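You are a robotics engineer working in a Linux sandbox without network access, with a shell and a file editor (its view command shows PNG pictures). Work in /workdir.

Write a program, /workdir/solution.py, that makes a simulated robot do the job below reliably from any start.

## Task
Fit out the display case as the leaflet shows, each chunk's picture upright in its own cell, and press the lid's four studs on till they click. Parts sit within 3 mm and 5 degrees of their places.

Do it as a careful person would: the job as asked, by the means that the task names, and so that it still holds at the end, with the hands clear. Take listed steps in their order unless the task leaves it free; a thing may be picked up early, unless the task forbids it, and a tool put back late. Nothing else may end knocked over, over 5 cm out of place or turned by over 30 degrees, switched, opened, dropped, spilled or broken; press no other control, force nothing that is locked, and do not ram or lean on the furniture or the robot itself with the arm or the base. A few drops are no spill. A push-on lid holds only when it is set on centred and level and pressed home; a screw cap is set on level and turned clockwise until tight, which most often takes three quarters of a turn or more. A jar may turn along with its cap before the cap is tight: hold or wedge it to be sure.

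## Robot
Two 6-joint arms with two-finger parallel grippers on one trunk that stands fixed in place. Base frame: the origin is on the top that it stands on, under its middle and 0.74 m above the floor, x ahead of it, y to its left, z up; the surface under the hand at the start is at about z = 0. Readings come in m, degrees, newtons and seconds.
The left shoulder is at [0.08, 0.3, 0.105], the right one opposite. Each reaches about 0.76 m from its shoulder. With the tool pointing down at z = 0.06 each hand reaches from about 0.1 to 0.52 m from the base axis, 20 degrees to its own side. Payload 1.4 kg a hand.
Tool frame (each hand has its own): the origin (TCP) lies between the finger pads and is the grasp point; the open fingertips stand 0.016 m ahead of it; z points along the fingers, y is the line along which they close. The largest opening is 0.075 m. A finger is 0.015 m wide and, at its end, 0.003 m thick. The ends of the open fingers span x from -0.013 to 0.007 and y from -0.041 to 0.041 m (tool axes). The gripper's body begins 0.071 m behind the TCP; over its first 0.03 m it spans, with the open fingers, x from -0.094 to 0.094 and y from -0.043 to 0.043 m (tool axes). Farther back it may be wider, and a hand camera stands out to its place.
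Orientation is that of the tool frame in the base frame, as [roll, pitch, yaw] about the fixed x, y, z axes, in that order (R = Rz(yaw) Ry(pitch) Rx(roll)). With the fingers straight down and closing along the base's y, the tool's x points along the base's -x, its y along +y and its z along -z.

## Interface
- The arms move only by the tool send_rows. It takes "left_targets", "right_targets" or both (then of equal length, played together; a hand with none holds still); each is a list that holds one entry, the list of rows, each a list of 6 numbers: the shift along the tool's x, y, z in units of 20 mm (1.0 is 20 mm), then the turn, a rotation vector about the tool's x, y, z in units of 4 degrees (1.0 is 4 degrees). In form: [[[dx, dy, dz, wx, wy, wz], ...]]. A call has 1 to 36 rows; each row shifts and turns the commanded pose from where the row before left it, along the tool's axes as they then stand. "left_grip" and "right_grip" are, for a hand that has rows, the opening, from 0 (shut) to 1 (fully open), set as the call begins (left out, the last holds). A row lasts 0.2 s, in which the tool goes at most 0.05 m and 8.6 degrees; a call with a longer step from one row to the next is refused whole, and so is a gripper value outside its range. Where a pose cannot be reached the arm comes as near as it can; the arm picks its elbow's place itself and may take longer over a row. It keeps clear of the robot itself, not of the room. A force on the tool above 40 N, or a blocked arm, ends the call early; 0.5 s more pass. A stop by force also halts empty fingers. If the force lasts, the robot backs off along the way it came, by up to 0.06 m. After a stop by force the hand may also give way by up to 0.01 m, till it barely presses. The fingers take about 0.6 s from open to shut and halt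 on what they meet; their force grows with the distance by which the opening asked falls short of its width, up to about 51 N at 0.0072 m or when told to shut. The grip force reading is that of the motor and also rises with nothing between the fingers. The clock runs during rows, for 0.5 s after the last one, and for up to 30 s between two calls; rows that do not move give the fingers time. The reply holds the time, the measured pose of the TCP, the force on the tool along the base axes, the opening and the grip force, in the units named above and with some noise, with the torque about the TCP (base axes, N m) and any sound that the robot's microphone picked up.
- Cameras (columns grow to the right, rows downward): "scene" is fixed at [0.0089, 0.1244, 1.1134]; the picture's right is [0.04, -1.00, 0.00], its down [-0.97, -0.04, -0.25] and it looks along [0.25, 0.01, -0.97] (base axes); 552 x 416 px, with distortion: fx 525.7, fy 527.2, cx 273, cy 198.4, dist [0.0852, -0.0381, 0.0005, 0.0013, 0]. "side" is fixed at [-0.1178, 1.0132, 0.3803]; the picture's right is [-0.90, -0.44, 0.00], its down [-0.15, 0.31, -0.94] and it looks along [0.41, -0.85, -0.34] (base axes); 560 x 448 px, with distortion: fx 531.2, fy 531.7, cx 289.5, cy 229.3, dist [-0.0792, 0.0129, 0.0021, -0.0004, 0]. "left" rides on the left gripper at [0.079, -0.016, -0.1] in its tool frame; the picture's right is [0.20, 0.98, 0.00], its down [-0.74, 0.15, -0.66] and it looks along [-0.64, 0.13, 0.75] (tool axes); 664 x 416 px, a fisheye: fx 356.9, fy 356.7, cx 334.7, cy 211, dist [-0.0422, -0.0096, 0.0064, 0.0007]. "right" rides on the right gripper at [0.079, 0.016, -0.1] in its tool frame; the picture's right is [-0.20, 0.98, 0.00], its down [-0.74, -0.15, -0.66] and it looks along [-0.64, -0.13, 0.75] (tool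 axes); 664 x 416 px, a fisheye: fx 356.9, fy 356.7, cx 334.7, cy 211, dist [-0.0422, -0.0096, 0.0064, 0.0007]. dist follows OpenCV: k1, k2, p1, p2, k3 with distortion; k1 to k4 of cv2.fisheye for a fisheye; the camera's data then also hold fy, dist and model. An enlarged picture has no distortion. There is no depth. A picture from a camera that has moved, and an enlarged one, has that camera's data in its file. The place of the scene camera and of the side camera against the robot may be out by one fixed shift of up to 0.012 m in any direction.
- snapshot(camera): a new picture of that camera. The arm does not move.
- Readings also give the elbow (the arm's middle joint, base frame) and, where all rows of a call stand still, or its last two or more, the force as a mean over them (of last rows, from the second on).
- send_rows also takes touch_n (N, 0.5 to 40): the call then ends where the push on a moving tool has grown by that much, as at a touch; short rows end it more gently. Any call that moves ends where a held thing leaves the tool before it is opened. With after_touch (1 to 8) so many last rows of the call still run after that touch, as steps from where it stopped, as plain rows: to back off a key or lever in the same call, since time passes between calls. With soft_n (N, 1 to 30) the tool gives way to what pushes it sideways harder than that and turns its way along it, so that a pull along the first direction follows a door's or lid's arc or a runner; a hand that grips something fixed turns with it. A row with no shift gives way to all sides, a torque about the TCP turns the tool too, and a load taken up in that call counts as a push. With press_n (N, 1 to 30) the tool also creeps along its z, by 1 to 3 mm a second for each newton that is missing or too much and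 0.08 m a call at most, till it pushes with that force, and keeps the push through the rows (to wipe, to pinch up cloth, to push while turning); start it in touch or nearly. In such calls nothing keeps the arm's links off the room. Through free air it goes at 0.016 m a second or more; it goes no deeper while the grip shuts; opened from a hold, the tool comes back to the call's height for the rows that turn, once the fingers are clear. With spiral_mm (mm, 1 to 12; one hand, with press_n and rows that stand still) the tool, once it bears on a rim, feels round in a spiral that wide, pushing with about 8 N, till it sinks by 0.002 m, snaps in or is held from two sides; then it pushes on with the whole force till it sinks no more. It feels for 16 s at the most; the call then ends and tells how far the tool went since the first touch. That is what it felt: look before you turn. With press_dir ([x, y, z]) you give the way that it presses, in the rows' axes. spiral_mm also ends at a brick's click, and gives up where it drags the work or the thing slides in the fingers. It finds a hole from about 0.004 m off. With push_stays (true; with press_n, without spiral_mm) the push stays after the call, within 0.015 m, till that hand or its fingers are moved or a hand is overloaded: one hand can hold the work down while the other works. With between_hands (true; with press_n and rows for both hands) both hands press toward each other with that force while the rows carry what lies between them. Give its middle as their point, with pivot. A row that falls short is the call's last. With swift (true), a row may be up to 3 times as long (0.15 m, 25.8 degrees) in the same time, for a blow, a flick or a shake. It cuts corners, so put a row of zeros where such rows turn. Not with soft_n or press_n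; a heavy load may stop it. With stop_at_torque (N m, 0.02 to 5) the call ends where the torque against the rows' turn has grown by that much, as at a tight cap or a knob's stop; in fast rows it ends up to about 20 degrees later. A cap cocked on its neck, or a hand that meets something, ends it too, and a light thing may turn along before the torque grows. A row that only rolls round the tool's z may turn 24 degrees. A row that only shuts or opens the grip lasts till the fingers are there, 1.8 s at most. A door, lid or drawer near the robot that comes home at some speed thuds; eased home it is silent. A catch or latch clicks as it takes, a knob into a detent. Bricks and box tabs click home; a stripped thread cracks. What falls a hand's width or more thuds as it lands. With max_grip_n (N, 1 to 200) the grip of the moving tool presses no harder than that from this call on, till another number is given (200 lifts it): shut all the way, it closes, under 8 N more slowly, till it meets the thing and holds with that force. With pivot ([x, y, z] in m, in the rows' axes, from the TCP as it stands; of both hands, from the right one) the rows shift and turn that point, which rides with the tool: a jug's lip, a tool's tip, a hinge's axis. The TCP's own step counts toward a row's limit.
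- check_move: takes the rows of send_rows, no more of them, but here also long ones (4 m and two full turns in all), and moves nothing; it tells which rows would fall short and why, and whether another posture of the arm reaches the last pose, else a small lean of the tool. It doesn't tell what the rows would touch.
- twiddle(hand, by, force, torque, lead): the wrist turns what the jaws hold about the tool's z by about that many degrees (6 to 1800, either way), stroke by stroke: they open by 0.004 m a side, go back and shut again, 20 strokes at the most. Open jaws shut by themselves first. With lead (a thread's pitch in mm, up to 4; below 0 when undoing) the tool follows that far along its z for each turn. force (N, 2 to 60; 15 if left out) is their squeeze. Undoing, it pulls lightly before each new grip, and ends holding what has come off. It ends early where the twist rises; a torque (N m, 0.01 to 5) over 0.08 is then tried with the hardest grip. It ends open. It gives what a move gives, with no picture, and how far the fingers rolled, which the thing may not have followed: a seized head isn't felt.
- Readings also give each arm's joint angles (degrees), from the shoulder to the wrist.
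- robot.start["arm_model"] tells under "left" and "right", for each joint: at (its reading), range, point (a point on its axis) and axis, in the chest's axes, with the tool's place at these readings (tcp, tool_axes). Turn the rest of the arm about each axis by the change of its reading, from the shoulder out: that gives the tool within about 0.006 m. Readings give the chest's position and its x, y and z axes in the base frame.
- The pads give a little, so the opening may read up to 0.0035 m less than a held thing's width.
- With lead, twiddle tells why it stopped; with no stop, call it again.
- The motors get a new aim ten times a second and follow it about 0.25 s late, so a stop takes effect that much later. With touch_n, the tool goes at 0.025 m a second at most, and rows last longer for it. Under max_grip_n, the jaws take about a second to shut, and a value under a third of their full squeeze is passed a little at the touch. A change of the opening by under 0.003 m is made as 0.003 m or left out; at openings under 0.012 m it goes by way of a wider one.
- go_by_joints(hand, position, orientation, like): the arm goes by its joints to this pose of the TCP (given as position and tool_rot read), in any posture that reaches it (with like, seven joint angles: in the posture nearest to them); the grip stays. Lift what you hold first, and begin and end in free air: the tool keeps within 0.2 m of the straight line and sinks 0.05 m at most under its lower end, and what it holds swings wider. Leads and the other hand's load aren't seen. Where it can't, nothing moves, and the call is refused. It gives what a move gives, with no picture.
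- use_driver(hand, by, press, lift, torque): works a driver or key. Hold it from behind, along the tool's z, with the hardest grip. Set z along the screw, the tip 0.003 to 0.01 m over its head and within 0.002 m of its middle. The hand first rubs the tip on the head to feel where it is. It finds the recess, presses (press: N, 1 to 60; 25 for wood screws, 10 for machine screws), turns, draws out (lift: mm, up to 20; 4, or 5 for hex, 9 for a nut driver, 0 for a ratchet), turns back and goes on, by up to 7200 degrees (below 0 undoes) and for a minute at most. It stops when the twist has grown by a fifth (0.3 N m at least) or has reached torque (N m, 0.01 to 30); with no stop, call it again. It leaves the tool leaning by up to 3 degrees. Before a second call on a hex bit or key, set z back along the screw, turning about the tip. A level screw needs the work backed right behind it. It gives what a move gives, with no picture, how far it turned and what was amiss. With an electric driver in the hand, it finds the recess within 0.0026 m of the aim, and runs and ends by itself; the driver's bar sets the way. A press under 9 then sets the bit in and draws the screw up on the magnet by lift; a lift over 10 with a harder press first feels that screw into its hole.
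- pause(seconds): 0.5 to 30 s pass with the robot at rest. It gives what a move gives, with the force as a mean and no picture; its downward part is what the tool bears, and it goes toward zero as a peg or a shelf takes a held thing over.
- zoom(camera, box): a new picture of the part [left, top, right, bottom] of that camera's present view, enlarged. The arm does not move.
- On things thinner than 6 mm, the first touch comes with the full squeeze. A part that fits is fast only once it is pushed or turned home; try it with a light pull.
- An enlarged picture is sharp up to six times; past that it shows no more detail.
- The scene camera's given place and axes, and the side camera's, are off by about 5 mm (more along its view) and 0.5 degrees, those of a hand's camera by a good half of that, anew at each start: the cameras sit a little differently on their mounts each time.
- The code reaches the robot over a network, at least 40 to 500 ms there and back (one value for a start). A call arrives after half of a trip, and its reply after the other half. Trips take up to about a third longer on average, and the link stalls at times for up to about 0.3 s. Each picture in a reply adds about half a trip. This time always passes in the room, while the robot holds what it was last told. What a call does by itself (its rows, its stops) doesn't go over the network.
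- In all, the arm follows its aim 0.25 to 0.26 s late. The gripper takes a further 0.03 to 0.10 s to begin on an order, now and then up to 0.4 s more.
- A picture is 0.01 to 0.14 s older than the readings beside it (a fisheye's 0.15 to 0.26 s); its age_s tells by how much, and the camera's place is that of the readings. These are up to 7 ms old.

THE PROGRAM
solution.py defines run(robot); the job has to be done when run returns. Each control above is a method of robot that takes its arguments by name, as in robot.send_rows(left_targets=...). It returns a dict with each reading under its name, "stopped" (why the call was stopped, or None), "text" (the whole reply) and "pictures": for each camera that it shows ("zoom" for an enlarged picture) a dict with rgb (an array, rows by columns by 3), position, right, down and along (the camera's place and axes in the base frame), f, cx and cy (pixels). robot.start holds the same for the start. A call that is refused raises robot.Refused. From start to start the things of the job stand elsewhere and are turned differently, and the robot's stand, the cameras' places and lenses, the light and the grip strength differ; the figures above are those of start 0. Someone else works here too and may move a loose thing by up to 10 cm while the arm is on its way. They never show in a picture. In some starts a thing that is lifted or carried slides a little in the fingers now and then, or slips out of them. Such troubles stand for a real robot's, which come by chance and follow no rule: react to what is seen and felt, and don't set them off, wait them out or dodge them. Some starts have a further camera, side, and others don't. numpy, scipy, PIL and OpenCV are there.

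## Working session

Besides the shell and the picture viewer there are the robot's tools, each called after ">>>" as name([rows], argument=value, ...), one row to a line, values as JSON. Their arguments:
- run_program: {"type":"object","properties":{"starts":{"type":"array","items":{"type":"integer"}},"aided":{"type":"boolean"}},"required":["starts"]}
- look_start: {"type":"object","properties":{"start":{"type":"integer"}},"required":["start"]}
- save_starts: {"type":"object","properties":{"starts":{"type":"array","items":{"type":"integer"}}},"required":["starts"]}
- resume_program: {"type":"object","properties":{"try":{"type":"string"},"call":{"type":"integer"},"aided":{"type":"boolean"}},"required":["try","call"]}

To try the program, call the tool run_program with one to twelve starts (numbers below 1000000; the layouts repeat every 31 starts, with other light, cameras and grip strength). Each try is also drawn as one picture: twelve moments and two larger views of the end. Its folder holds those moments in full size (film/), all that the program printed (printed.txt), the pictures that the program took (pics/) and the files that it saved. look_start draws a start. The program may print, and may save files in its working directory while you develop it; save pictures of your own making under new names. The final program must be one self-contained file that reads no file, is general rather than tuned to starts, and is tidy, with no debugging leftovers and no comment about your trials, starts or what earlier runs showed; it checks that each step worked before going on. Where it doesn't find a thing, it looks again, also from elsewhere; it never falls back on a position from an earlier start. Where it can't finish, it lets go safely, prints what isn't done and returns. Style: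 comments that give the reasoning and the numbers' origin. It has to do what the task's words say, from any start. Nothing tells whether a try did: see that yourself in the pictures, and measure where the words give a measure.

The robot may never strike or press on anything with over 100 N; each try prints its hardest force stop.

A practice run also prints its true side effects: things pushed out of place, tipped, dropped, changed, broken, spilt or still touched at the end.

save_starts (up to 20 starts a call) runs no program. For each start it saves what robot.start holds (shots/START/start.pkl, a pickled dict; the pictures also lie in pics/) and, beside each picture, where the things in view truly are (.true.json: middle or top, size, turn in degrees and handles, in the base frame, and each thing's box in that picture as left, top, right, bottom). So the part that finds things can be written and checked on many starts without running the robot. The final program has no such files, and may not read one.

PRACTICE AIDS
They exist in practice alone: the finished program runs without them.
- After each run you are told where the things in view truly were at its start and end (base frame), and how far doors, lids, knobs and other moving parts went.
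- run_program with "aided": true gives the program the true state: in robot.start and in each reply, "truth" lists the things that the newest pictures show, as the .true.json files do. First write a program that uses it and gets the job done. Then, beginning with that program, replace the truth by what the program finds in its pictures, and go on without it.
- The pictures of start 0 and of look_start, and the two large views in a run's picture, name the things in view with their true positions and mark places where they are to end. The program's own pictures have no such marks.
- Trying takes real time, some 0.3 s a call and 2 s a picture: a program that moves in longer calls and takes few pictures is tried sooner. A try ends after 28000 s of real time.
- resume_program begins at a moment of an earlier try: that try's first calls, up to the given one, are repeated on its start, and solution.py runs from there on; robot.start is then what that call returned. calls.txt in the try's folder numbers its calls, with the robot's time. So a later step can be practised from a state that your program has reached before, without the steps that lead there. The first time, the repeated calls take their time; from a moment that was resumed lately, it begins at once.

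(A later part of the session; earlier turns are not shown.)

View /workdir/v/a.png

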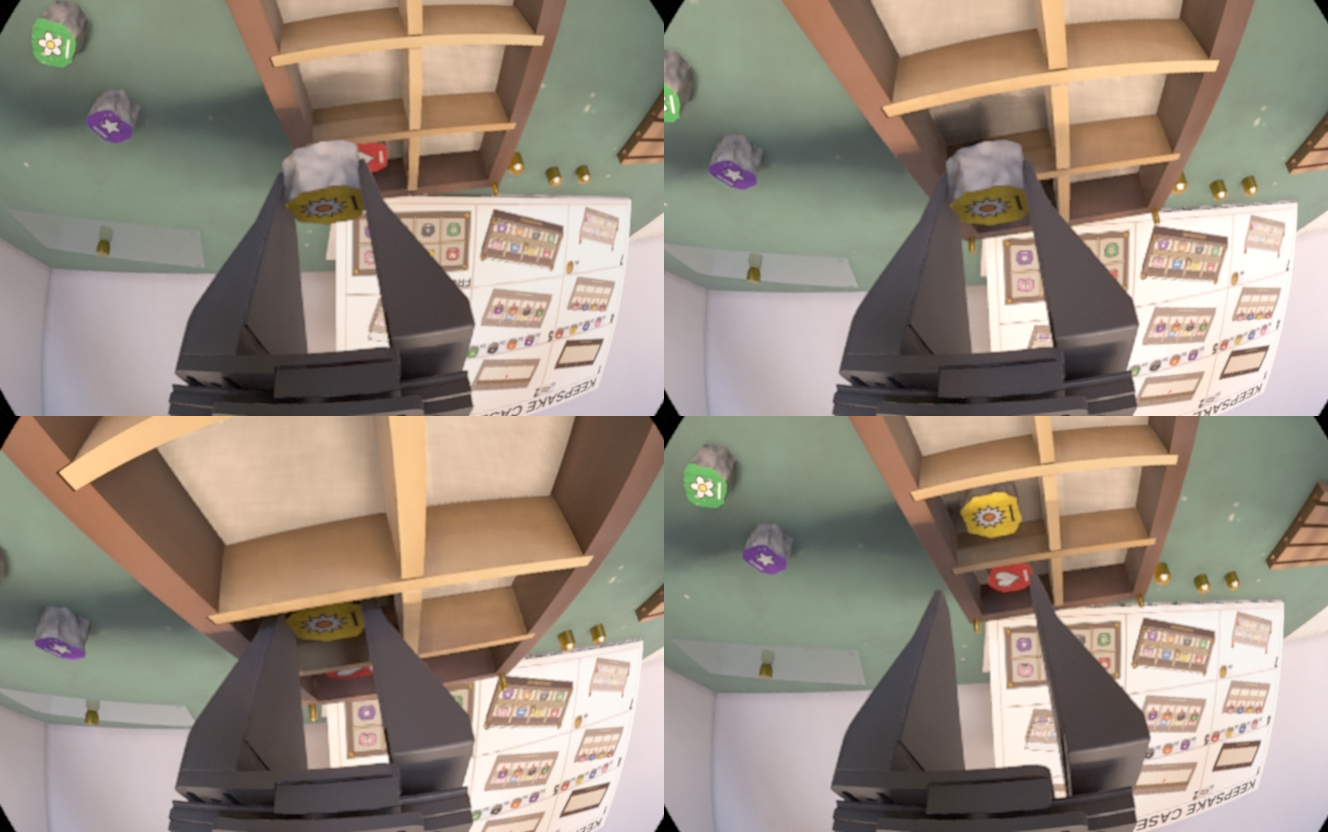

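```bash
cd /workdir && ls && wc -l src/* && cat build.sh && cat ed.py && ls runs | tail -15
```

```text
__pycache__
batch.py
build.sh
c1.py
c2.py
c3.py
c4.py
c5.py
cal1.py
cal2.py
cal3.py
cal4.py
cal5.py
cal6.py
cal7.py
cal8.py
cal9.py
calib.py
ch.py
ch2.py
cmp.py
cn.sh
crop.py
dev.py
ed.py
ev.sh
exp
f0.py
f1.py
f2.py
f3.py
f4.py
fake.py
fits.py
g1.py
g2.py
g3.py
jolt.py
jolt2.py
k1.py
k2.py
k3.py
k4.py
k5.py
k6.py
k7.py
k8.py
k9.py
l1.py
l2.py
l3.py
l4.py
l5.py
l6.py
lg.sh
m1.py
m2.py
mont.py
ortho.py
pics
q.py
q2.py
q3.py
q4.py
q5.py
q6.py
q7.py
q8.py
q9.py
refit.py
reg.pkl
reg.py
resume.json
runs
shots
sm.sh
sol_e5_039.py
solution.py
src
src_bak24
src_bak32
src_bak39
src_bak43
st.py
start0
studfit.py
t1.py
t2.py
t3.py
t4.py
t5.py
t6.py
t7.py
t8.py
t9.py
tab.py
th.py
v
why.py
     9 src/00_head.py
   105 src/10_geom.py
    83 src/20_picture.py
   216 src/30_shapes.py
   273 src/40_models.py
   170 src/45_find.py
    55 src/50_kin.py
    70 src/55_hand.py
    89 src/60_belief.py
   202 src/65_arm.py
   458 src/70_room.py
   226 src/80_parts.py
   750 src/90_job.py
  2706 total
#!/bin/bash
# build.sh final | exp-name
cd /workdir
if [ "$1" = final ]; then cat src/*.py | grep -v '^ *trace(' > ${2:-solution.py}; python -m py_compile ${2:-solution.py}
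else cat src/*.py exp/trace.py exp/$1.py > solution.py; python -m py_compile solution.py; fi
def sub(p,*pairs):
    p='/workdir/src/'+p if '/' not in p else p
    import glob; p=glob.glob(p+'*')[0]; s=open(p).read()
    for a,b in zip(pairs[::2],pairs[1::2]):
        assert s.count(a)==1,(s.count(a),a)
        s=s.replace(a,b)
    open(p,'w').write(s)
049_start93
050_start93
051_start93
052_start103
052_start104
052_start107
052_start108
052_start109
052_start110
052_start111
052_start112
052_start113
052_start93
052_start97
052_start99
```

```bash
cd /workdir && sed -n 1,520p src/90_job.py
```

```text
# ---------------------------------------------------------------- the job

DETOUR = 2.5        # the cost of putting a part down and taking it anew; a hand tilted by 22 degrees costs 1

# How a divider is threaded in: one end is dipped and rubbed till it finds its slot; pushed to that slot's back, it sets
# the other end right. Key rows: number, shift lengthwise, each end's height over the rim (mm), how widely each is rubbed.
THREADING = np.array([(0, 0, 6, 6, 0, 0), (4, 2.5, 2, 12, 0, 0), (9, 2.5, -2, 9, 0.3, 0), (15, 2.5, -3, 8, 1, 0),
                      (24, 2.5, -4, 7, 1, 0), (28, 2, -7, 6, 0.3, 0), (35, -3, -7, 6, 0.3, 0), (38, -3.5, -7, 2, 0, 0),
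                      (43, -4, -7, -2, 0, 0.3), (49, -4, -7, -3, 0, 1), (58, -4, -7, -4, 0, 1), (64, -1, -8, -8, 0, 0)])


class Job(Room):
    def __init__(self, robot):
        super().__init__(robot)
        self.case = case = Case(self.belief, "case", None)
        self.leaflet, self.rack = Leaflet(self.belief, "leaflet", LEAFLET), Rack(self.belief, "rack", None)
        self.dividers = [LongDivider("long divider", case, pose(FLOOR * UP), self.rack, RACK_SEATS[0])]
        self.dividers += [ShortDivider(f"short divider {k}", case, standing(x * CELL_PITCH, 0, np.pi / 2, FLOOR),
                                       self.rack, RACK_SEATS[k]) for k, x in enumerate((0, -1, 1), 1)]
        self.chunks = [ChunkPart(colour, case, standing((k % 4 - 1.5) * CELL_PITCH, (0.5 - k // 4) * ROW_PITCH, 0, FLOOR))
                       for k, colour in enumerate(CHUNKS)]
        self.lid, self.studs = LidPart("lid", case, pose(RIM * UP)), []
        for k, place in enumerate(PINS, 1):
            pin = Pin(self.belief, "pin", PIN)
            pin.reset(case, pose(place), spread(0.2 * MM, 0.1 * DEG))
            self.studs.append(Stud(f"stud {k}", pin, pose(LID_THICKNESS * UP)))
        self.parts = self.dividers + self.chunks + [self.lid] + self.studs      # in the leaflet's order
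        self.regroup()
        self.things = [self.case, self.leaflet, self.rack] + self.parts
        self.front_known = False

    def regroup(self):
        """A divider that is not being dealt with counts as a part of the rack or case that it stands in."""
        for holder, shape in (self.rack, rack_shape), (self.case, case_shape):
            holder.shape = shape([(d.shape, d.local) for d in self.dividers if d.parent is holder and not d.known])

    # ---- finding things

    def survey(self):
        picture = self.overview()
        self.search([thing for thing in self.things if thing not in self.dividers], picture)
        if self.case.known:
            self.read_nameplate(picture)

    def search(self, wanted, picture, area=TABLE):
        """Find these things in a picture and, as long as any is missing, through the hands' cameras."""
        unseen = from_above(picture, 0, 0.03, np.clip(area, *self.mat))[0].reshape(-1, 3)
        for _ in range(15):
            wanted = [thing for thing in wanted if not self.find(thing, picture, area)]
            if not wanted or not len(unseen):
                break
            picture, shown = self.look_from_elsewhere(unseen)
            if picture is None:
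                break
            self.take_bearings(picture, wanted)
            unseen = unseen[~shown]
        return not wanted

    def take_bearings(self, picture, missing):
        """A hand's camera may be degrees off. The known things in its view set it right, lest they be taken for missing ones."""
        for thing in [self.case, self.rack] + self.chunks + self.studs:
            if thing.known and thing.parent is self.belief and thing not in missing:
                picture.T, points = self.cameras[picture.camera].T, carry(thing.T, thing.shape.spread_points(1, 0.03))
                covered = self.hidden(picture.camera, points, self.solids([thing], self.arms))
                if (picture.inside(picture.pixel(points), 20) & ~covered).mean() > (0.3 if thing is self.case else 0.7):
                    self.measure(thing, picture, spread(0.2 * MM, 0))

    def read_nameplate(self, picture):
        """Settle which long side is the front, if either shows well: the brass plate is yellower than the wood beside it."""
        picture.T, eye = self.cameras[picture.camera].T, (inverse(self.case.T) @ picture.T)[:3, 3]
        side = np.sign(eye[1])
        x = np.r_[np.arange(-38, 39, 2), np.arange(55, 94, 2), np.arange(-93, -54, 2)]
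        points = carry(self.case.T, box(x, [72 * side], (14, 17, 20)))
        uv = picture.pixel(points)
        shows = picture.inside(uv) & ~self.hidden(picture.camera, points, self.solids([self.case], self.arms))
        plate = np.repeat(np.abs(x) < 45, 3)
        if unit(eye - [0, 0.072 * side, 0])[1] * side < 0.3 or min(shows[plate].mean(), shows[~plate].mean()) < 0.3:
            return
        blue = tint(picture.sample(uv))[:, 1]
        yellower = np.median(blue[shows & ~plate]) - np.median(blue[shows & plate])
        trace("nameplate", picture.camera, side, yellower)
        self.front_known = yellower > 0.25 or abs(yellower) < 0.08
        if self.front_known and (yellower > 0.25) == (side > 0):
            self.case.local = self.case.local @ HALF_TURN
            self.belief.loosen(self.case, np.zeros((6, 6)), [-1, -1, 1, -1, -1, 1])

    def find_front(self):
        points = box(range(-75, 76, 15), (-72, 72), (17,))
        for _ in range(4):
            if self.front_known:
                return
            picture, shown = self.look_from_elsewhere(carry(self.case.T, points), np.outer(np.sign(points[:, 1]), self.case.T[:3, 1]))
            if picture is None:
                break
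            if self.track(self.case, picture):
                self.read_nameplate(picture)
                points = points[~shown]
            else:
                self.find_again(self.case)
        if not self.front_known:
            raise Setback("the nameplate was not seen")

    def track(self, thing, picture):
        """Measure a thing where it is expected, or else a good way around there."""
        slacks = (spread([size, size, 0], [0, 0, size / thing.shape.radius]) for size in (0.3 * MM, 8 * MM))
        return self.measure(thing, picture, *(in_own_axes(thing.T, slack) for slack in slacks))

    def find_again(self, thing):
        """Look for a thing that is not where it was: nearby first, then all over the table."""
        near = thing.surroundings()
        corners = block(near[:, 0], near[:, 1], (0, 0.04))
        for arm in self.arms:
            if not arm.load:
                self.park(arm, np.vstack([circle(share * (0.15 + thing.reach), 0) for share in (0.1, 0.25, 0.4, 0.6, 1)]) + thing.T[:3, 3])
        if not self.search([thing], self.close_up("scene", corners), near) and not self.search([thing], self.sharp_scene()):
            thing.handled = thing in self.parts         # something may have knocked it over
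            raise Setback(f"the {thing.name} was not found")

    def sight(self, thing, picture):
        """Measure a thing on the table from the hand. If it has been moved, find it and have the step planned anew."""
        expected = thing.T
        if not self.track(thing, picture) and not self.find(thing, picture, thing.surroundings()):
            self.find_again(thing)
            raise Setback(f"the {thing.name} was not where it had been")
        self.expect(thing, expected)

    def expect(self, thing, T):
        change = apart(T, thing.T)
        if length(change[:3]) > 0.025 or length(change[3:]) > 25 * DEG:
            raise Setback(f"the {thing.name} was not where it had been")

    # ---- choosing hand and grip

    def rate(self, part, arm, T, rise, gap):
        """For each of these tool poses, the cost of holding the part there and of getting there from above."""
        cost = arm.strain(T) + arm.strain(over(T, rise)) + arm.strain(shifted(T, rise * UP)) / 9
        able = np.flatnonzero(np.isfinite(cost))
        checks = [(T, 0.3 * MM, 3 * MM), (over(T, rise), 3 * MM, 0.02)]
        if isinstance(part.lie, Cornered):      # a little higher, the table no longer counts as the nearest thing
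            checks.append((shifted(T, 0.01 * UP), 0, 0.011))
        for poses, least, plenty in checks if len(able) else ():
            room = self.clearance(arm, joints_for(arm.side, poses[able]), gap, without=[part], beside=[])
            cost[able] += np.where(room > least, 2 * np.maximum(1 - room / plenty, 0) ** 2, np.inf)
        return cost

    def rise_of(self, part):
        return part.depth if part.handled else 0.02 if part.shape.radius > 0.05 else 0.004

    def seat_costs(self, part):
        """For each hand and each grip on the upright part, the cost of bringing it to its seat."""
        lie, costs = part.upright, []
        for arm in self.arms:
            seats = [part.seat] if part in self.studs else part.seats
            each = np.array([self.rate(part, arm, part.site.T @ seat @ lie.grips, part.depth, lie.width[1] + MM) for seat in seats])
            if part in self.studs:      # round, so any grip at the same tilt serves for all
                each = np.tile(each.reshape(len(part.seats), -1), len(part.seats))
            costs.append(each.min(0) + 0.5 * lie.costs)
        return np.array(costs)

    def onward_costs(self, part):
        """For each hand and each grip on a part as it lies, the cost of going on from there."""
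        if isinstance(part.lie, Cornered):
            return np.zeros((2, len(part.lie.grips)))
        if isinstance(part.lie, Tipped):
            return np.array([[0 if part.lie.can_roll(grip) else np.inf for grip in part.lie.grips]] * 2)
        seating = self.seat_costs(part)
        if part.lie is part.upright:
            return seating
        passing = [(taking_over(grip, part.upright.grips) + part.upright.costs).min() for grip in part.lie.grips]
        return passing + np.minimum(seating.min(1, keepdims=True)[::-1], DETOUR)        # the other hand then fits it

    def plan(self, part):
        """The hand, grip and opening to take a part with and, if it cannot well go on from there,
        the pose on the table to bring it to first: from there it is taken anew, by either hand. None if no grip fits."""
        best, least = None, np.inf
        for lie, opening, cost in part.ways_to_take():
            if cost < least:
                taking = np.array([self.rate(part, arm, part.T @ lie.grips, self.rise_of(part), opening) for arm in self.arms]) + lie.costs
                if cost + taking.min() < least:
                    best, least = (lie, opening, taking), cost + taking.min()
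        if not best:
            return None
        lie, opening, taking = best
        part.lie = lie
        onward = self.onward_costs(part)
        direct = taking + onward
        relay = direct.min() > taking.min() + DETOUR and self.relay(
            part, (lie.T @ lie.grips, taking), (lie.T @ lie.grips, onward + lie.costs), direct.min() - DETOUR)
        if not relay and np.isinf(direct.min()):
            raise Setback(f"no hand can bring the {part.name} to its seat")
        k, g, spot = relay or (*np.unravel_index(direct.argmin(), direct.shape), None)
        trace("plan", part.name, "at", part.T[:3, 3], "taking %.2f direct %.2f" % (taking[k, g], direct.min()), self.arms[k].side, "tilt %.0f" % (180 - lean_of(part.T @ lie.grips[g]) / DEG), None if spot is None else spot[:2, 3])
        return self.arms[k], lie.grips[g], opening, spot @ lie.T if relay else None

    def relay(self, part, leaving, retaking, bound=np.inf):
        """The cheapest hand, grip and spot on the mat to leave a part at for taking it anew, if any is under the bound.
        Each of the two is given as tool poses over the spot, and their costs so far for each hand."""
        if np.isinf(leaving[1].min() + retaking[1].min()):
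            return None
        spots, crowding = self.free_spots(part)
        rough, best = crowding.copy(), None
        for grips, costs in leaving, retaking:
            useful = costs < costs.min() + 1.0
            rough += np.hstack([arm.strain(spots[:, None] @ grips[some]) + cost[some]
                                for arm, some, cost in zip(self.arms, useful, costs)]).min(1)
        for count, s in enumerate(np.argsort(rough)[:150]):
            if rough[s] >= bound or (count > 8 and bound < rough[s] + 0.5):
                break
            first, second = (costs + [self.rate(part, arm, spots[s] @ grips, 0.02, part.lie.opening) for arm in self.arms]
                             for grips, costs in (leaving, retaking))
            if first.min() + second.min() + crowding[s] < bound:
                bound, best = first.min() + second.min() + crowding[s], (*np.unravel_index(first.argmin(), first.shape), spots[s])
        return best

    def free_spots(self, part):
        """Poses on the mat where a part could be put down, and a cost for being near other things or far off."""
        turns = range(0, 360, 30) if part not in self.studs else range(0, 360, 45)
        spots = np.array([standing(x, y, yaw * DEG) for x in np.arange(0.15, 0.5, 0.035)
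                          for y in np.arange(-0.49, 0.6, 0.035) for yaw in turns])
        way = np.linalg.norm(spots[:, None, :2, 3] - [part.T[:2, 3], self.case.T[:2, 3]], axis=2)
        foot = np.unique((carry(part.lie.T, part.shape.spread_points(1, 0.035)) * [1, 1, 0]).round(6), axis=0) + 2 * MM * UP
        points = foot @ spots[:, :3, :3].transpose(0, 2, 1) + spots[:, None, :3, 3]
        room = np.minimum(points[..., :2] - self.mat[0], self.mat[1] - points[..., :2]).min((1, 2))
        for shape, T in self.solids([part]):
            near = (room > 0.02) & (np.linalg.norm(spots[:, :3, 3] - carry(T, shape.middle), axis=1) < shape.radius + part.shape.radius + 0.05)
            room[near] = np.minimum(room[near], shape.clearance(T, points[near]).min(1))
        free = room > 0.02
        return spots[free], (np.maximum(1 - room / 0.05, 0) + 0.5 * way.sum(1))[free]

    # ---- taking, handing over and putting down

    def take(self, arm, part, grip, opening):
        lie, rise = part.lie, self.rise_of(part)
        self.travel(arm, joints_for(arm.side, over(part.T @ grip, rise)), opening)
        self.sight_part(arm, part)
        # A second look with the fingertips just above the part leaves only a short way to go blind.
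        T = part.T @ grip
        clear = carry(lie.T, part.shape.corners)[:, 2].max() + 8 * MM - ((lie.T @ grip)[2, 3] - 0.016)
        near = shifted(T, min(rise, clear) * UP + max(clear - rise, 0) * T[:3, 2] / T[2, 2])
        arm.move(near)
        self.sight_part(arm, part)
        if part in self.studs:
            self.track(part, self.close_up(arm.side, carry(part.T, STUD.corners)))
        T = part.T @ grip
        arm.move(shifted(T, min(rise, clear) * UP), T, step=0.008)
        held = self.close_on(arm, part, lie, grip)
        arm.withdraw(rise)
        if not held:
            raise Setback(f"the fingers missed the {part.name}")
< truncated lines 250-269 >
...)
        if part.parent is not self.belief:
            self.sight(self.rack if part.parent is self.rack else self.case, picture)
        self.sight(part, picture)
        if part.in_doubt:       # from afar, the ways in which a part may lie look much alike
            T = part.T
            if part in self.studs:
                picture = self.close_up(arm.side, carry(T, STUD.spread_points(1.8)))
            self.choose(part, [(picture, *guess) for guess in [(T, part.lie, DEG), *part.lies_at(T @ inverse(part.lie.T))]])
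            part.in_doubt = False
            self.expect(part, T)

    def see_load(self, arm, picture):
        """Measure how the part lies in the hand, where it may have slid. Where the fingers hide it, their gap must do."""
        part = arm.load
        if arm.has_lost_load():
            raise Setback(f"the {part.name} has slipped from the hand")
        own = adjoint(inverse(part.local))
        self.measure(part, picture, *(own @ spread(np.array([size, 0.1, size]) * MM, np.array([0.1, 1.2 * size, 0.1]) * DEG) @ own.T
                                      for size in (0.5, 4)))
        trace("in hand", part.name, as_six(part.local) / U_)

    def put_down(self, arm, rest):
        part = arm.load
        self.travel(arm, joints_for(arm.side, over(rest @ inverse(part.local), 0.02)))
        self.see_load(arm, self.picture(arm.side))
        T = rest @ inverse(part.local)
        arm.move(shifted(T, 0.02 * UP), shifted(T, 3 * MM * UP), step=0.008, free=False)
        self.press(arm, 2)
        arm.grip(part.lie.opening)
        arm.load, off = None, apart(rest, part.T) * [1, 1, 0, 0, 0, 1]
        part.rest_at(advanced(rest, off), 2 * MM, 2 * MM / part.shape.radius)
        part.known = part.lie is part.upright
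        arm.withdraw(0.02)

    def set_aside(self, arm):
        """Put down what a hand holds where it can best go on to its seat; a tipped part is rolled over, if it can be."""
        part, grip = arm.load, inverse(arm.load.local)
        only_this = np.array([[0 if one is arm else np.inf] for one in self.arms])
        retaking = part.upright.grips, np.minimum(self.seat_costs(part), 20) + part.upright.costs
        rests = [part.lie.rolled(grip)] * 3 if isinstance(part.lie, Tipped) else []
        for rest in rests + [part.lie.T] * 3:
            jutting = max(MM - carry(rest @ grip, finger_corners(part.lie.opening, 1)[0])[:, 2].min(), 0)
            relay = self.relay(part, (shifted(rest @ grip, (jutting + MM) * UP)[None], only_this), retaking)
            if relay and self.may_go(arm, relay[2] @ rest @ grip):
                return self.put_down(arm, relay[2] @ rest)
        raise Setback(f"there is no spot to put the {part.name} on")

    def drag_clear(self, part):
        """Draw a part that lies too close to something for any grip into the open, under the shut fingertips."""
        lie, height = part.lie, carry(part.lie.T, part.shape.corners)[:, 2].max() * UP
        costs = np.array([self.rate(part, arm, shifted(part.T, height) @ lie.grips, 0.03, 0) + 3 * lie.costs for arm in self.arms])
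        k, g = np.unravel_index(costs.argmin(), costs.shape)
        if np.isinf(costs[k, g]):       # half hidden and from afar, it may have seemed to lie where it does not
            picture, _ = self.look_from_elsewhere(carry(part.T, part.shape.corners))
            part.known = picture is not None and self.find(part, picture, part.surroundings())
            raise Setback(f"no hand can reach the {part.name}")
        arm, in_doubt = self.arms[k], part.in_doubt
        self.travel(arm, joints_for(arm.side, over(shifted(part.T, height) @ lie.grips[g], 0.03)), lie.opening)
        self.sight_part(arm, part)
        if in_doubt:            # seen from close by, it may turn out to have room after all
            return
        ways = np.vstack([circle(far * MM, 0, 16) for far in (5, 10, 15, 22, 30)])
        points = carry(part.T, part.shape.spread_points(1)) + ways[:, None] + 0.014 * UP
        room = np.min([np.minimum(shape.clearance(T, points), 0.02) for shape, T in self.solids([part])], 0)
        way = ways[np.argmin(((0.02 - room) ** 2).mean(1))]
        T = shifted(part.T, height) @ lie.grips[g]
        arm.move(shifted(T, 0.03 * UP), shifted(T, 4 * MM * UP), step=0.008, gap=0)
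        self.press(arm, 2)
        self.press(arm, 2, arm.commands_near([shifted(arm.T, share * way) for share in np.linspace(0.1, 1.1, 12)]))
        trace("dragged", way / MM, apart(T, arm.T) / U_)
        part.rest_at(shifted(part.T, way), 0.01, 0.2)
        part.known = False
        arm.withdraw(0.03)

    def meeting(self, giver):
        """A pose in the air to hold a part out in, and the grip with which the other hand is to take it there."""
        part, taker, back = giver.load, self.other(giver), pose(-0.08 * UP)
        draws = np.random.default_rng(0).uniform([0.18, -0.15, 0.13, -np.pi, -0.9, -1.5], [0.48, 0.15, 0.3, np.pi, 0.9, 1.5], (20000, 6))
        poses = np.tile(np.eye(4), (len(draws), 1, 1))
        poses[:, :3, 3], poses[:, :3, :3] = draws[:, :3], about(2, draws[:, 3]) @ about(1, draws[:, 4]) @ about(0, draws[:, 5])

        def cost(arm, T):       # a camera that looks down sees the part against the mat
            return arm.strain(T) + arm.strain(T @ back) + 2 * (T @ arm.camera.local)[..., 2, 2]

        giving = cost(giver, poses @ inverse(part.local)) + 3 * draws[:, 2]
        poses, giving, grips = poses[np.argsort(giving)[:2000]], np.sort(giving)[:2000], part.upright.grips
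        seating = np.minimum(self.seat_costs(part)[self.arms.index(taker)], 2 * DETOUR) + part.upright.costs
        costs = giving[:, None] + cost(taker, poses[:, None] @ grips) + seating + taking_over(inverse(part.local), grips)
        for index in np.argsort(costs, None)[:min(600, np.isfinite(costs).sum())]:
            T, grip = poses[index // len(grips)], grips[index % len(grips)]
            gives, takes = joints_for(giver.side, T @ inverse(part.local)), joints_for(taker.side, T @ grip @ [np.eye(4), back])
            if (self.clearance(taker, takes, part.upright.opening, without=[part], beside=giver.solids(gives)) > [0.007, 0.02]).all():
                if self.clearance(giver, gives[None], giver.gap, (part, part.local), beside=[])[0] > 0.025:
                    trace("meeting", costs.ravel()[index], as_six(T) / U_, gives / DEG, takes[0] / DEG)
                    return gives, takes[1], grip
        raise Setback(f"the hands cannot meet to pass the {part.name}")

    def hand_over(self, giver):
        """Pass a divider that is held by its edges to the other hand, which takes it by its faces."""
        part, taker = giver.load, self.other(giver)
        gives, waits, grip = self.meeting(giver)
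        self.travel(giver, gives)
        self.see_load(giver, self.picture(giver.side))
        self.travel(taker, waits, 0.03)
        try:
            for back in 0.06, 0.035, 0:
                if not self.measure(part, self.picture(taker.side), spread(0.5 * MM, 0.5 * DEG), spread(3 * MM, 3 * DEG)):
                    giver.shunned.append(gives)
                    raise Setback(f"the {taker.side} hand did not see the {part.name}")
                taker.move(part.T @ grip @ pose(-max(back, 0.03) * UP), part.T @ grip @ pose(-back * UP), step=0.008)
            if not self.close_on(taker, part, part.upright, grip):
                raise Setback(f"the fingers missed the {part.name}")
            giver.load = None
            giver.grip(part.flat.opening)
        finally:
            free = taker if giver.load else giver
            free.move(free.T @ pose(-0.07 * UP))
        return taker

    def fetch(self, part):
        """Get a part into a hand that can bring it to its seat."""
        for _ in range(24):
            arm = self.hand_of(part)
            if arm in self.arms and part.lie is part.upright:
                return arm
            if arm in self.arms and part in self.dividers:
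                return self.hand_over(arm)
            if arm in self.arms:
                self.set_aside(arm)
            if not part.known:
                self.find_again(part)
            plan = self.plan(part)
            if not plan:
                self.drag_clear(part)
                continue
            arm, grip, opening, rest = plan
            T = np.array([at @ grip for at in (part.T, rest) if at is not None])
            if self.may_go(arm, *T, *over(T, self.rise_of(part))):
                self.take(arm, part, grip, opening)
                if rest is not None:
                    self.put_down(arm, rest)
        raise Setback(f"no grip on the {part.name} served")

    # ---- fitting

    def tool_at(self, part, seat, height=0.0):
        return part.site.T @ shifted(seat, height * UP) @ inverse(part.local)

    def off_seat(self, part, seat):
        """How far each corner of a part is from its place (n x 3, in the case's axes)."""
        return carry(inverse(part.site.T) @ part.T, part.shape.corners) - carry(seat, part.shape.corners)

    def see_both(self, arm):
        """Measure the case and the held part. A stud has but a millimetre to spare, so it and its pin are enlarged."""
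        part, picture = arm.load, self.picture(arm.side)
        self.sight(self.case, picture)
        if part in self.studs:
            picture = self.close_up(arm.side, np.vstack([carry(T, STUD.corners) for T in (part.T, part.site.T)]))
            self.measure(part.site, picture, spread([MM, MM, 0], 0))
        self.see_load(arm, picture)

    def line_up(self, arm, seat, height, tolerance):
        """Hold the part that high over its seat, looking and correcting until it is within the tolerance."""
        part = arm.load
        for attempt in range(6):
            arm.settle(self.tool_at(part, seat, height))
            self.see_both(arm)
            off = self.off_seat(part, seat)
            trace("line up", as_six(inverse(seat) @ inverse(part.site.T) @ part.T) / U_, np.abs(off[:, :2]).max() / MM)
            if np.abs(off[:, :2]).max() < tolerance + attempt * 0.25 * MM:
                return
        raise Setback(f"the {part.name} could not be lined up")

    def bring(self, arm):
        """Carry the held part to over the handiest of its seats."""
        part, costs = arm.load, []
        for seat in part.seats:
            T = np.array([self.tool_at(part, seat), over(self.tool_at(part, seat), part.depth)])
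            costs.append(arm.strain(T).sum())
            if np.isfinite(costs[-1]):
                room = self.clearance(arm, joints_for(arm.side, T), arm.gap + 4 * MM, without=[part], beside=[])
                costs[-1] += 2 * (np.maximum(1 - room / [3 * MM, 0.02], 0) ** 2).sum()
        for k in np.argsort(costs):
            T = self.tool_at(part, part.seats[k])
            if costs[k] < 16 and self.may_go(arm, T, over(T, part.depth)):
                self.travel(arm, joints_for(arm.side, over(T, part.depth)))
                self.see_both(arm)
                return part.seats[k]
        raise Setback(f"the {part.name} cannot be fitted as it is held")

    def press(self, arm, force, commands=(), **options):
        """Push straight down with this force. A firm push winds the soft joints up, so that the hand would spring
        aside as it lets go and jolt the light case; at a stop by touch, the robot takes that strain off them."""
        down = unit((inverse(arm.command) @ arm.commands_near([shifted(arm.T, -5 * MM * UP)])[0])[:3, 3])
        arm.send([*commands] + [arm.command] * (3 if commands else 7), press_n=force, press_dir=down.tolist(), **options)
        if force > 4:
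            arm.send([arm.command @ pose(k * MM * down) for k in range(1, 13)], touch_n=0.5)

    def wiggle(self, arm, size, rows, sink=0.0):
        """Commands that rub the held part's ends to and fro, each at its own pace, so that each passes over
        its slot or pin. The joints' friction swallows up to 2 mm of each stroke."""
        part, poses = arm.load, []
        for k in range(1, rows + 1):
            one, other, lengthwise = size * min((k + 3) / 16, 1, (rows - k) / 4) * np.sin(np.array([1.57, 1.1, 0.45]) * k)
            change = standing(lengthwise, (one + other) / 2, (one - other) / (2 * part.shape.high[0]), -sink * (k / rows) ** 0.6)
            poses.append(part.T @ change @ inverse(part.local))
        self.case.loosen([MM, MM, 0], [0, 0, 0.3 * DEG])
        return arm.commands_near(poses)

    def threading(self, arm, seat, size):
        """Commands that lead a divider into its slots, the end nearer to the hand first."""
        part, poses = arm.load, []
        end, span = -np.sign(inverse(part.local)[0, 3]), 2 * part.shape.high[0]
        for k in range(1, int(THREADING[-1, 0]) + 1):
            along, *heights = (np.interp(k, THREADING[:, 0], keys) * MM for keys in THREADING.T[1:4])
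            swings = [np.interp(k, THREADING[:, 0], keys) * size * np.sin(1.25 * k) for keys in THREADING.T[4:]]
            T = standing(end * along, np.mean(swings), end * (swings[1] - swings[0]) / span, DIVIDER_HEIGHT + np.mean(heights))
            poses.append(self.tool_at(part, seat @ T @ pose(R=about(1, end * (heights[0] - heights[1]) / span))))
        self.case.loosen([MM, MM, 0], [0, 0, 0.3 * DEG])
        return arm.commands_near(poses)

    def let_go(self, arm):
        part = arm.load
        part.ride_on(part.site)         # before the hand comes free and springs aside
        arm.load = None
        arm.grip(arm.gap + 6 * MM if part in self.dividers + self.chunks else part.lie.opening)
        part.loosen(MM, MM / part.shape.radius)
        if part in self.chunks:
            part.assume(self.case, part.seat, [0.1, 0.1, 0.1 * MM], [0.1 * DEG, 0.1 * DEG, 1.0])
        arm.withdraw(part.depth)

    def height_over(self, part, seat):
        return self.off_seat(part, seat)[:, 2].mean()

    def slot_in(self, arm, seat, depth):
        """For a divider, which goes that deep into its slots with half a millimetre to spare, and for the lid, which
        goes over its pins. The first stretch is slow: an end that ran ahead would tip the part and jam it."""
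        part = arm.load
        for size in np.array([1.5, 2, 2.5, 3.5]) * MM:
            self.line_up(arm, seat, depth + 6 * MM, 1.2 * MM)
            if part in self.dividers:
                arm.send(self.threading(arm, seat, size + 1.5 * MM))
            else:
                arm.move(self.tool_at(part, seat, depth + 2 * MM), free=False)
                arm.send(self.wiggle(arm, size, 36, sink=8 * MM))
            trace("shallow", as_six(inverse(seat) @ inverse(self.case.T) @ part.T) / U_)
            self.press(arm, 4, self.wiggle(arm, 1.5 * MM, 18))
            self.see_both(arm)
            trace("after wiggle", as_six(inverse(seat) @ inverse(self.case.T) @ part.T) / U_)
            if self.height_over(part, seat) < 0.29 * depth:         # with one end stuck on top, it would be half
                return self.press(arm, 12)
```

```bash
cd /workdir && sed -n 248,272p src/90_job.py; echo ......; sed -n 520,750p src/90_job.py
```

```text
        if not held:
            raise Setback(f"the fingers missed the {part.name}")

    def close_on(self, arm, part, lie, grip):
        """Shut the fingers on a part. If they do not meet it, they open again."""
        T, opening = part.T @ grip, arm.gap
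        if length(apart(arm.T, T)[:3]) > 1.2 * MM:
            arm.move(T)
        trace("at grasp", apart(arm.T, T) / U_)
        arm.grip(0)
        part.handled = True
        if not lie.width[0] - 2 * MM < arm.gap < lie.width[1] + 2 * MM:
            arm.grip(opening)
            self.belief.loosen(part, in_own_axes(part.T, spread([5 * MM, 5 * MM, 0], [0, 0, 0.1])))
            return False
        part.ride_on(arm)
        arm.load, part.lie, part.shape, part.fitted = part, lie, lie.shape, False
        part.settle_in(inverse(grip))
        return True

    def sight_part(self, arm, part):
        picture = self.picture(arm.side)
        if part.parent is not self.belief:
            self.sight(self.rack if part.parent is self.rack else self.case, picture)
        self.sight(part, picture)
......
                return self.press(arm, 12)
            if part in self.dividers:
                self.level(arm, seat @ pose((0, 6 * MM, depth)))
            else:                   # higher up, the sheet's edges stand out against the mat again
                arm.move(shifted(arm.T, 0.02 * UP), step=0.008)
                self.see_both(arm)
        raise Setback(f"the {part.name} did not go down into its seat")

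    def level(self, arm, rest):
        """Press a divider that may have tipped in the fingers down just beside its seat, where it comes to lie level."""
        part = arm.load
        sunk = max(-self.height_over(part, rest), 0) + 5 * MM
        arm.move(shifted(arm.T, 2 * sunk * UP), self.tool_at(part, rest, sunk), step=0.008)
        self.press(arm, 6, [arm.command] * 12)
        part.loosen([MM, 0, 2 * MM], [0, 6 * DEG, 0])
        trace("level", as_six(inverse(rest) @ inverse(self.case.T) @ part.T) / U_)
        part.assume(part.site, rest, [0.1, 0.1, 0.3 * MM], [1.0, 0.1 * DEG, 1.0])
        arm.move(shifted(arm.T, 6 * MM * UP))

    def set_in(self, arm, seat):
        """Lower a chunk into its cell. If it drifts as it touches down, aim off by that and try again."""
        part, drift = arm.load, np.zeros(3)
        arm.move(self.tool_at(part, seat, part.depth))
        self.see_both(arm)
        arm.move(self.tool_at(part, seat, part.depth), self.tool_at(part, seat, 6 * MM))
        for _ in range(3):
            self.line_up(arm, shifted(seat, -drift), 2.5 * MM, 1 * MM)
            self.press(arm, 2)
            if abs(self.height_over(part, seat)) > 6 * MM:
                break
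            part.loosen([0, 0, MM], 0)          # the floor tells its height better than the size of its picture does
            part.assume(self.case, seat, [0.1, 0.1, 0.2 * MM], 1.0)
            self.see_both(arm)
            off = self.off_seat(part, seat) * [1, 1, 0]
            trace("down", as_six(inverse(seat) @ inverse(part.site.T) @ part.T) / U_)
            if np.abs(off).max() < 1.3 * MM:
                return
            drift += 0.6 * off.mean(0)
        if np.abs(self.off_seat(part, seat)).max() > 3 * MM:
            raise Setback(f"the {part.name} did not come down on its place")

    def has_clicked(self, part):
        """The studs go on in their order, so the clicks heard so far tell which are home."""
        return part in self.studs[:max(sum(arm.clicks for arm in self.arms), 0)]

    def click_on(self, arm, seat):
        """On top of its pin a stud stands 7.5 mm over its seat; slipped over it, 2.5 mm. Either is known to about 2 mm."""
        stud = arm.load
        for _ in range(3):
            arm.move(self.tool_at(stud, seat, 0.028))       # from this high, all of the pin shows
            self.see_both(arm)
            self.line_up(arm, seat, 0.012, 0.5 * MM)
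            arm.move(self.tool_at(stud, seat, 0.009), free=False)
            self.press(arm, 3, [arm.command] * 12)
            trace("touch", as_six(inverse(seat) @ inverse(stud.site.T) @ stud.T) / U_)
            if self.height_over(stud, seat) > 4.5 * MM:
                self.press(arm, 8, spiral_mm=6)         # the soft joints swallow half of that width
                self.case.loosen([2 * MM, 2 * MM, 0], [0, 0, 0.6 * DEG])
            trace("sought", as_six(inverse(seat) @ inverse(stud.site.T) @ stud.T) / U_)
            if self.height_over(stud, seat) < 5 * MM or self.has_clicked(stud):
                return self.press(arm, 20)          # pushed much harder, it slides in the fingers
            arm.move(shifted(arm.T, 0.012 * UP))
        raise Setback(f"the {stud.name} did not go over its pin")

    def press_home(self, stud):
        """Press a stud that needs more than a grip can give with the shut fingertips, as upright as may be."""
        tools = stud.site.T @ stud.seat @ stud.lie.grips
        costs = np.array([self.rate(stud, arm, tools, stud.depth, 0) + 3 * stud.lie.costs for arm in self.arms])
        k, g = np.unravel_index(costs.argmin(), costs.shape)
        if np.isinf(costs[k, g]):
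            raise Setback(f"no hand can press the {stud.name}")
        arm, R = self.arms[k], tools[g, :3, :3]
        # Their lowest edge goes on the stud's middle. Leaning by over 17 degrees it would skid off, so then
        # their end faces go on the stud's rim.
        low = np.clip(-60 * R[2, 0], -4.5, 4.5)
        tip = np.array([0.5 + low, 0, 15.5] if abs(R[2, 0]) < 0.3 else [0.75 - low, 0, 17.5]) * MM

        def tool(height):
            return pose(carry(stud.site.T @ stud.seat, (0.016 + height) * UP) - R @ tip, R)

        self.travel(arm, joints_for(arm.side, tool(0.03)), 0)
        self.sight_part(arm, stud)
        if length(apart(stud.site.T, stud.T)[:2]) > 8 * MM or stud.lie is not stud.upright:
            stud.fitted = False
            raise Setback(f"the {stud.name} is not on its pin")
        for _ in range(2):
            arm.settle(tool(9 * MM))
            self.sight(self.case, self.picture(arm.side))
        self.press(arm, 4)
        trace("thumb", apart(tool(0), arm.T) / U_)
        for leeway in 4 * MM, 7 * MM:
            if not self.has_clicked(stud) and length(apart(tool(2 * MM), arm.T)[:3]) < leeway:
                self.press(arm, 30)
        arm.move(shifted(arm.T, 0.03 * UP))
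        if not self.has_clicked(stud):
            arm.shunned.append(joints_for(arm.side, tools[g]))
            raise Setback(f"the {stud.name} did not click")

    def lid_is_down(self, picture, seat):
        """From above its height shows poorly, so see whether it fits better down on the rim or up on the pins."""
        fits = []
        for height, slack in (0, 1.5 * MM), (PIN_TOP - RIM, 8 * MM):
            cov = spread([slack, slack, MM], [0.5 * DEG, 0.5 * DEG, slack / 0.2])
            self.lid.reset(self.case, shifted(seat, height * UP), cov)
            fits.append(self.fit(self.lid, picture, cov))
        down, up = fits
        return down.share > 0.55 and down.count > up.count

    def check_seated(self, arm, part, seat):
        picture = self.picture(arm.side)
        self.sight(self.case, picture)
        if part is self.lid:
            sits = self.lid_is_down(picture, seat)
        else:       # the hand has felt a divider or stud go home, so a poor view of them is no cause for doubt
            seen = self.track(part, picture) or part not in self.chunks
            sits = self.has_clicked(part) or (seen and (np.abs(self.off_seat(part, seat)) < part.tolerance).all())
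        trace("left", self, part, seat)
        if not sits:
            raise Setback(f"the {part.name} does not sit in its place")

    def place(self, part):
        if part in self.dividers and part.parent is self.rack:
            part.known = True
            self.regroup()
        arm = self.fetch(part)
        if part is self.lid:                # its edges show well only against the bare mat
            self.see_load(arm, self.picture(arm.side))
        seat = self.bring(arm)
        if part in self.chunks:
            self.set_in(arm, seat)
        elif part in self.studs:
            self.click_on(arm, seat)
        else:
            self.slot_in(arm, seat, PIN_TOP - RIM if part is self.lid else DIVIDER_HEIGHT)
        self.let_go(arm)
        self.check_seated(arm, part, seat)
        part.fitted = True
        if part not in self.chunks:         # its seat holds it more exactly than it can be seen
            part.reset(part.site, seat, spread([0.3 * MM, 0.3 * MM, 2 * MM if part in self.studs else 0], 0.2 * DEG))
        if part in self.dividers:
            part.known = False
            self.regroup()

    def inspect_chunks(self):
        """Before the lid goes on, look the chunks over; one that has strayed from its place is to be set anew."""
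        unseen = list(self.chunks)
        for _ in range(3):
            picture, shown = self.look_from_elsewhere(np.array([carry(chunk.T, CHUNK_HEIGHT * UP) for chunk in unseen]))
            if picture is None:
                return
            self.sight(self.case, picture)
            for chunk in list(itertools.compress(unseen, shown)):
                if self.track(chunk, picture):
                    unseen.remove(chunk)
                    off = apart(chunk.seat, chunk.local)
                    trace("inspected", chunk.name, off / U_)
                    chunk.fitted = length(off[:2]) < 2.7 * MM and abs(off[5]) < 4.5 * DEG
            if not unseen:
                return

    def install(self, part):
        if not part.fitted and not self.has_clicked(part):
            self.place(part)
        if part in self.studs and not self.has_clicked(part):
            self.press_home(part)

    # ---- getting over setbacks

    def back_off(self):
        """Raise the hands, and note if one has lost what it held."""
        for arm in self.arms:
            if arm.has_lost_load():
                arm.load.rest_at(standing(*arm.load.T[:2, 3]), 0.1, 1.0, arm.load.upright)
                arm.load.known, arm.load = False, None
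            if arm.T[2, 3] < CARRY_HEIGHT - 0.02:
                with contextlib.suppress(Setback):
                    arm.withdraw(0.03)

    def persist(self, step, *args):
        """Try a step again after each setback; after every second one, with the part gripped anew."""
        for attempt in range(16):
            try:
                if attempt:
                    self.back_off()
                for arm in self.arms:
                    if arm.load and attempt % 2 == 0:
                        self.set_aside(arm)
                return step(*args)
            except (Setback, self.robot.Refused) as setback:
                reason = str(setback)
                trace("setback", reason, self)
        raise Setback(reason)

    def work(self):
        self.calibrate_scene_camera(self.lenses["scene"])
        for arm in self.arms:
            self.calibrate_camera(arm)
        self.persist(self.survey)
        self.persist(self.find_front)
        for part in self.parts:
            if part is self.lid:
                self.persist(self.inspect_chunks)
                for chunk in self.chunks:
                    self.persist(self.install, chunk)
            self.persist(self.install, part)

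    def finish(self):
        """Let go of anything still held, fold the arms away, and tell what is left to do."""
        for arm in self.arms:
            with contextlib.suppress(Setback):
                self.persist(self.park, arm)
            if arm.load:        # no spot was found for it, so it is lowered gently onto whatever is below
                for _ in range(4):
                    self.press(arm, 2, [arm.command] * 30)
                arm.grip(arm.load.lie.opening)
                arm.load = None
                self.back_off()
        return [part.name for part in self.parts if not (self.has_clicked(part) if part in self.studs else part.fitted)]


def run(robot):
    job = Job(robot)
    try:
        job.work()
    except Setback as setback:
        print(f"Giving up: {setback}.")
        job.back_off()
    undone = job.finish()
    print("Not fitted: " + ", ".join(undone) if undone else "The display case is fitted out and its studs have clicked.")
```

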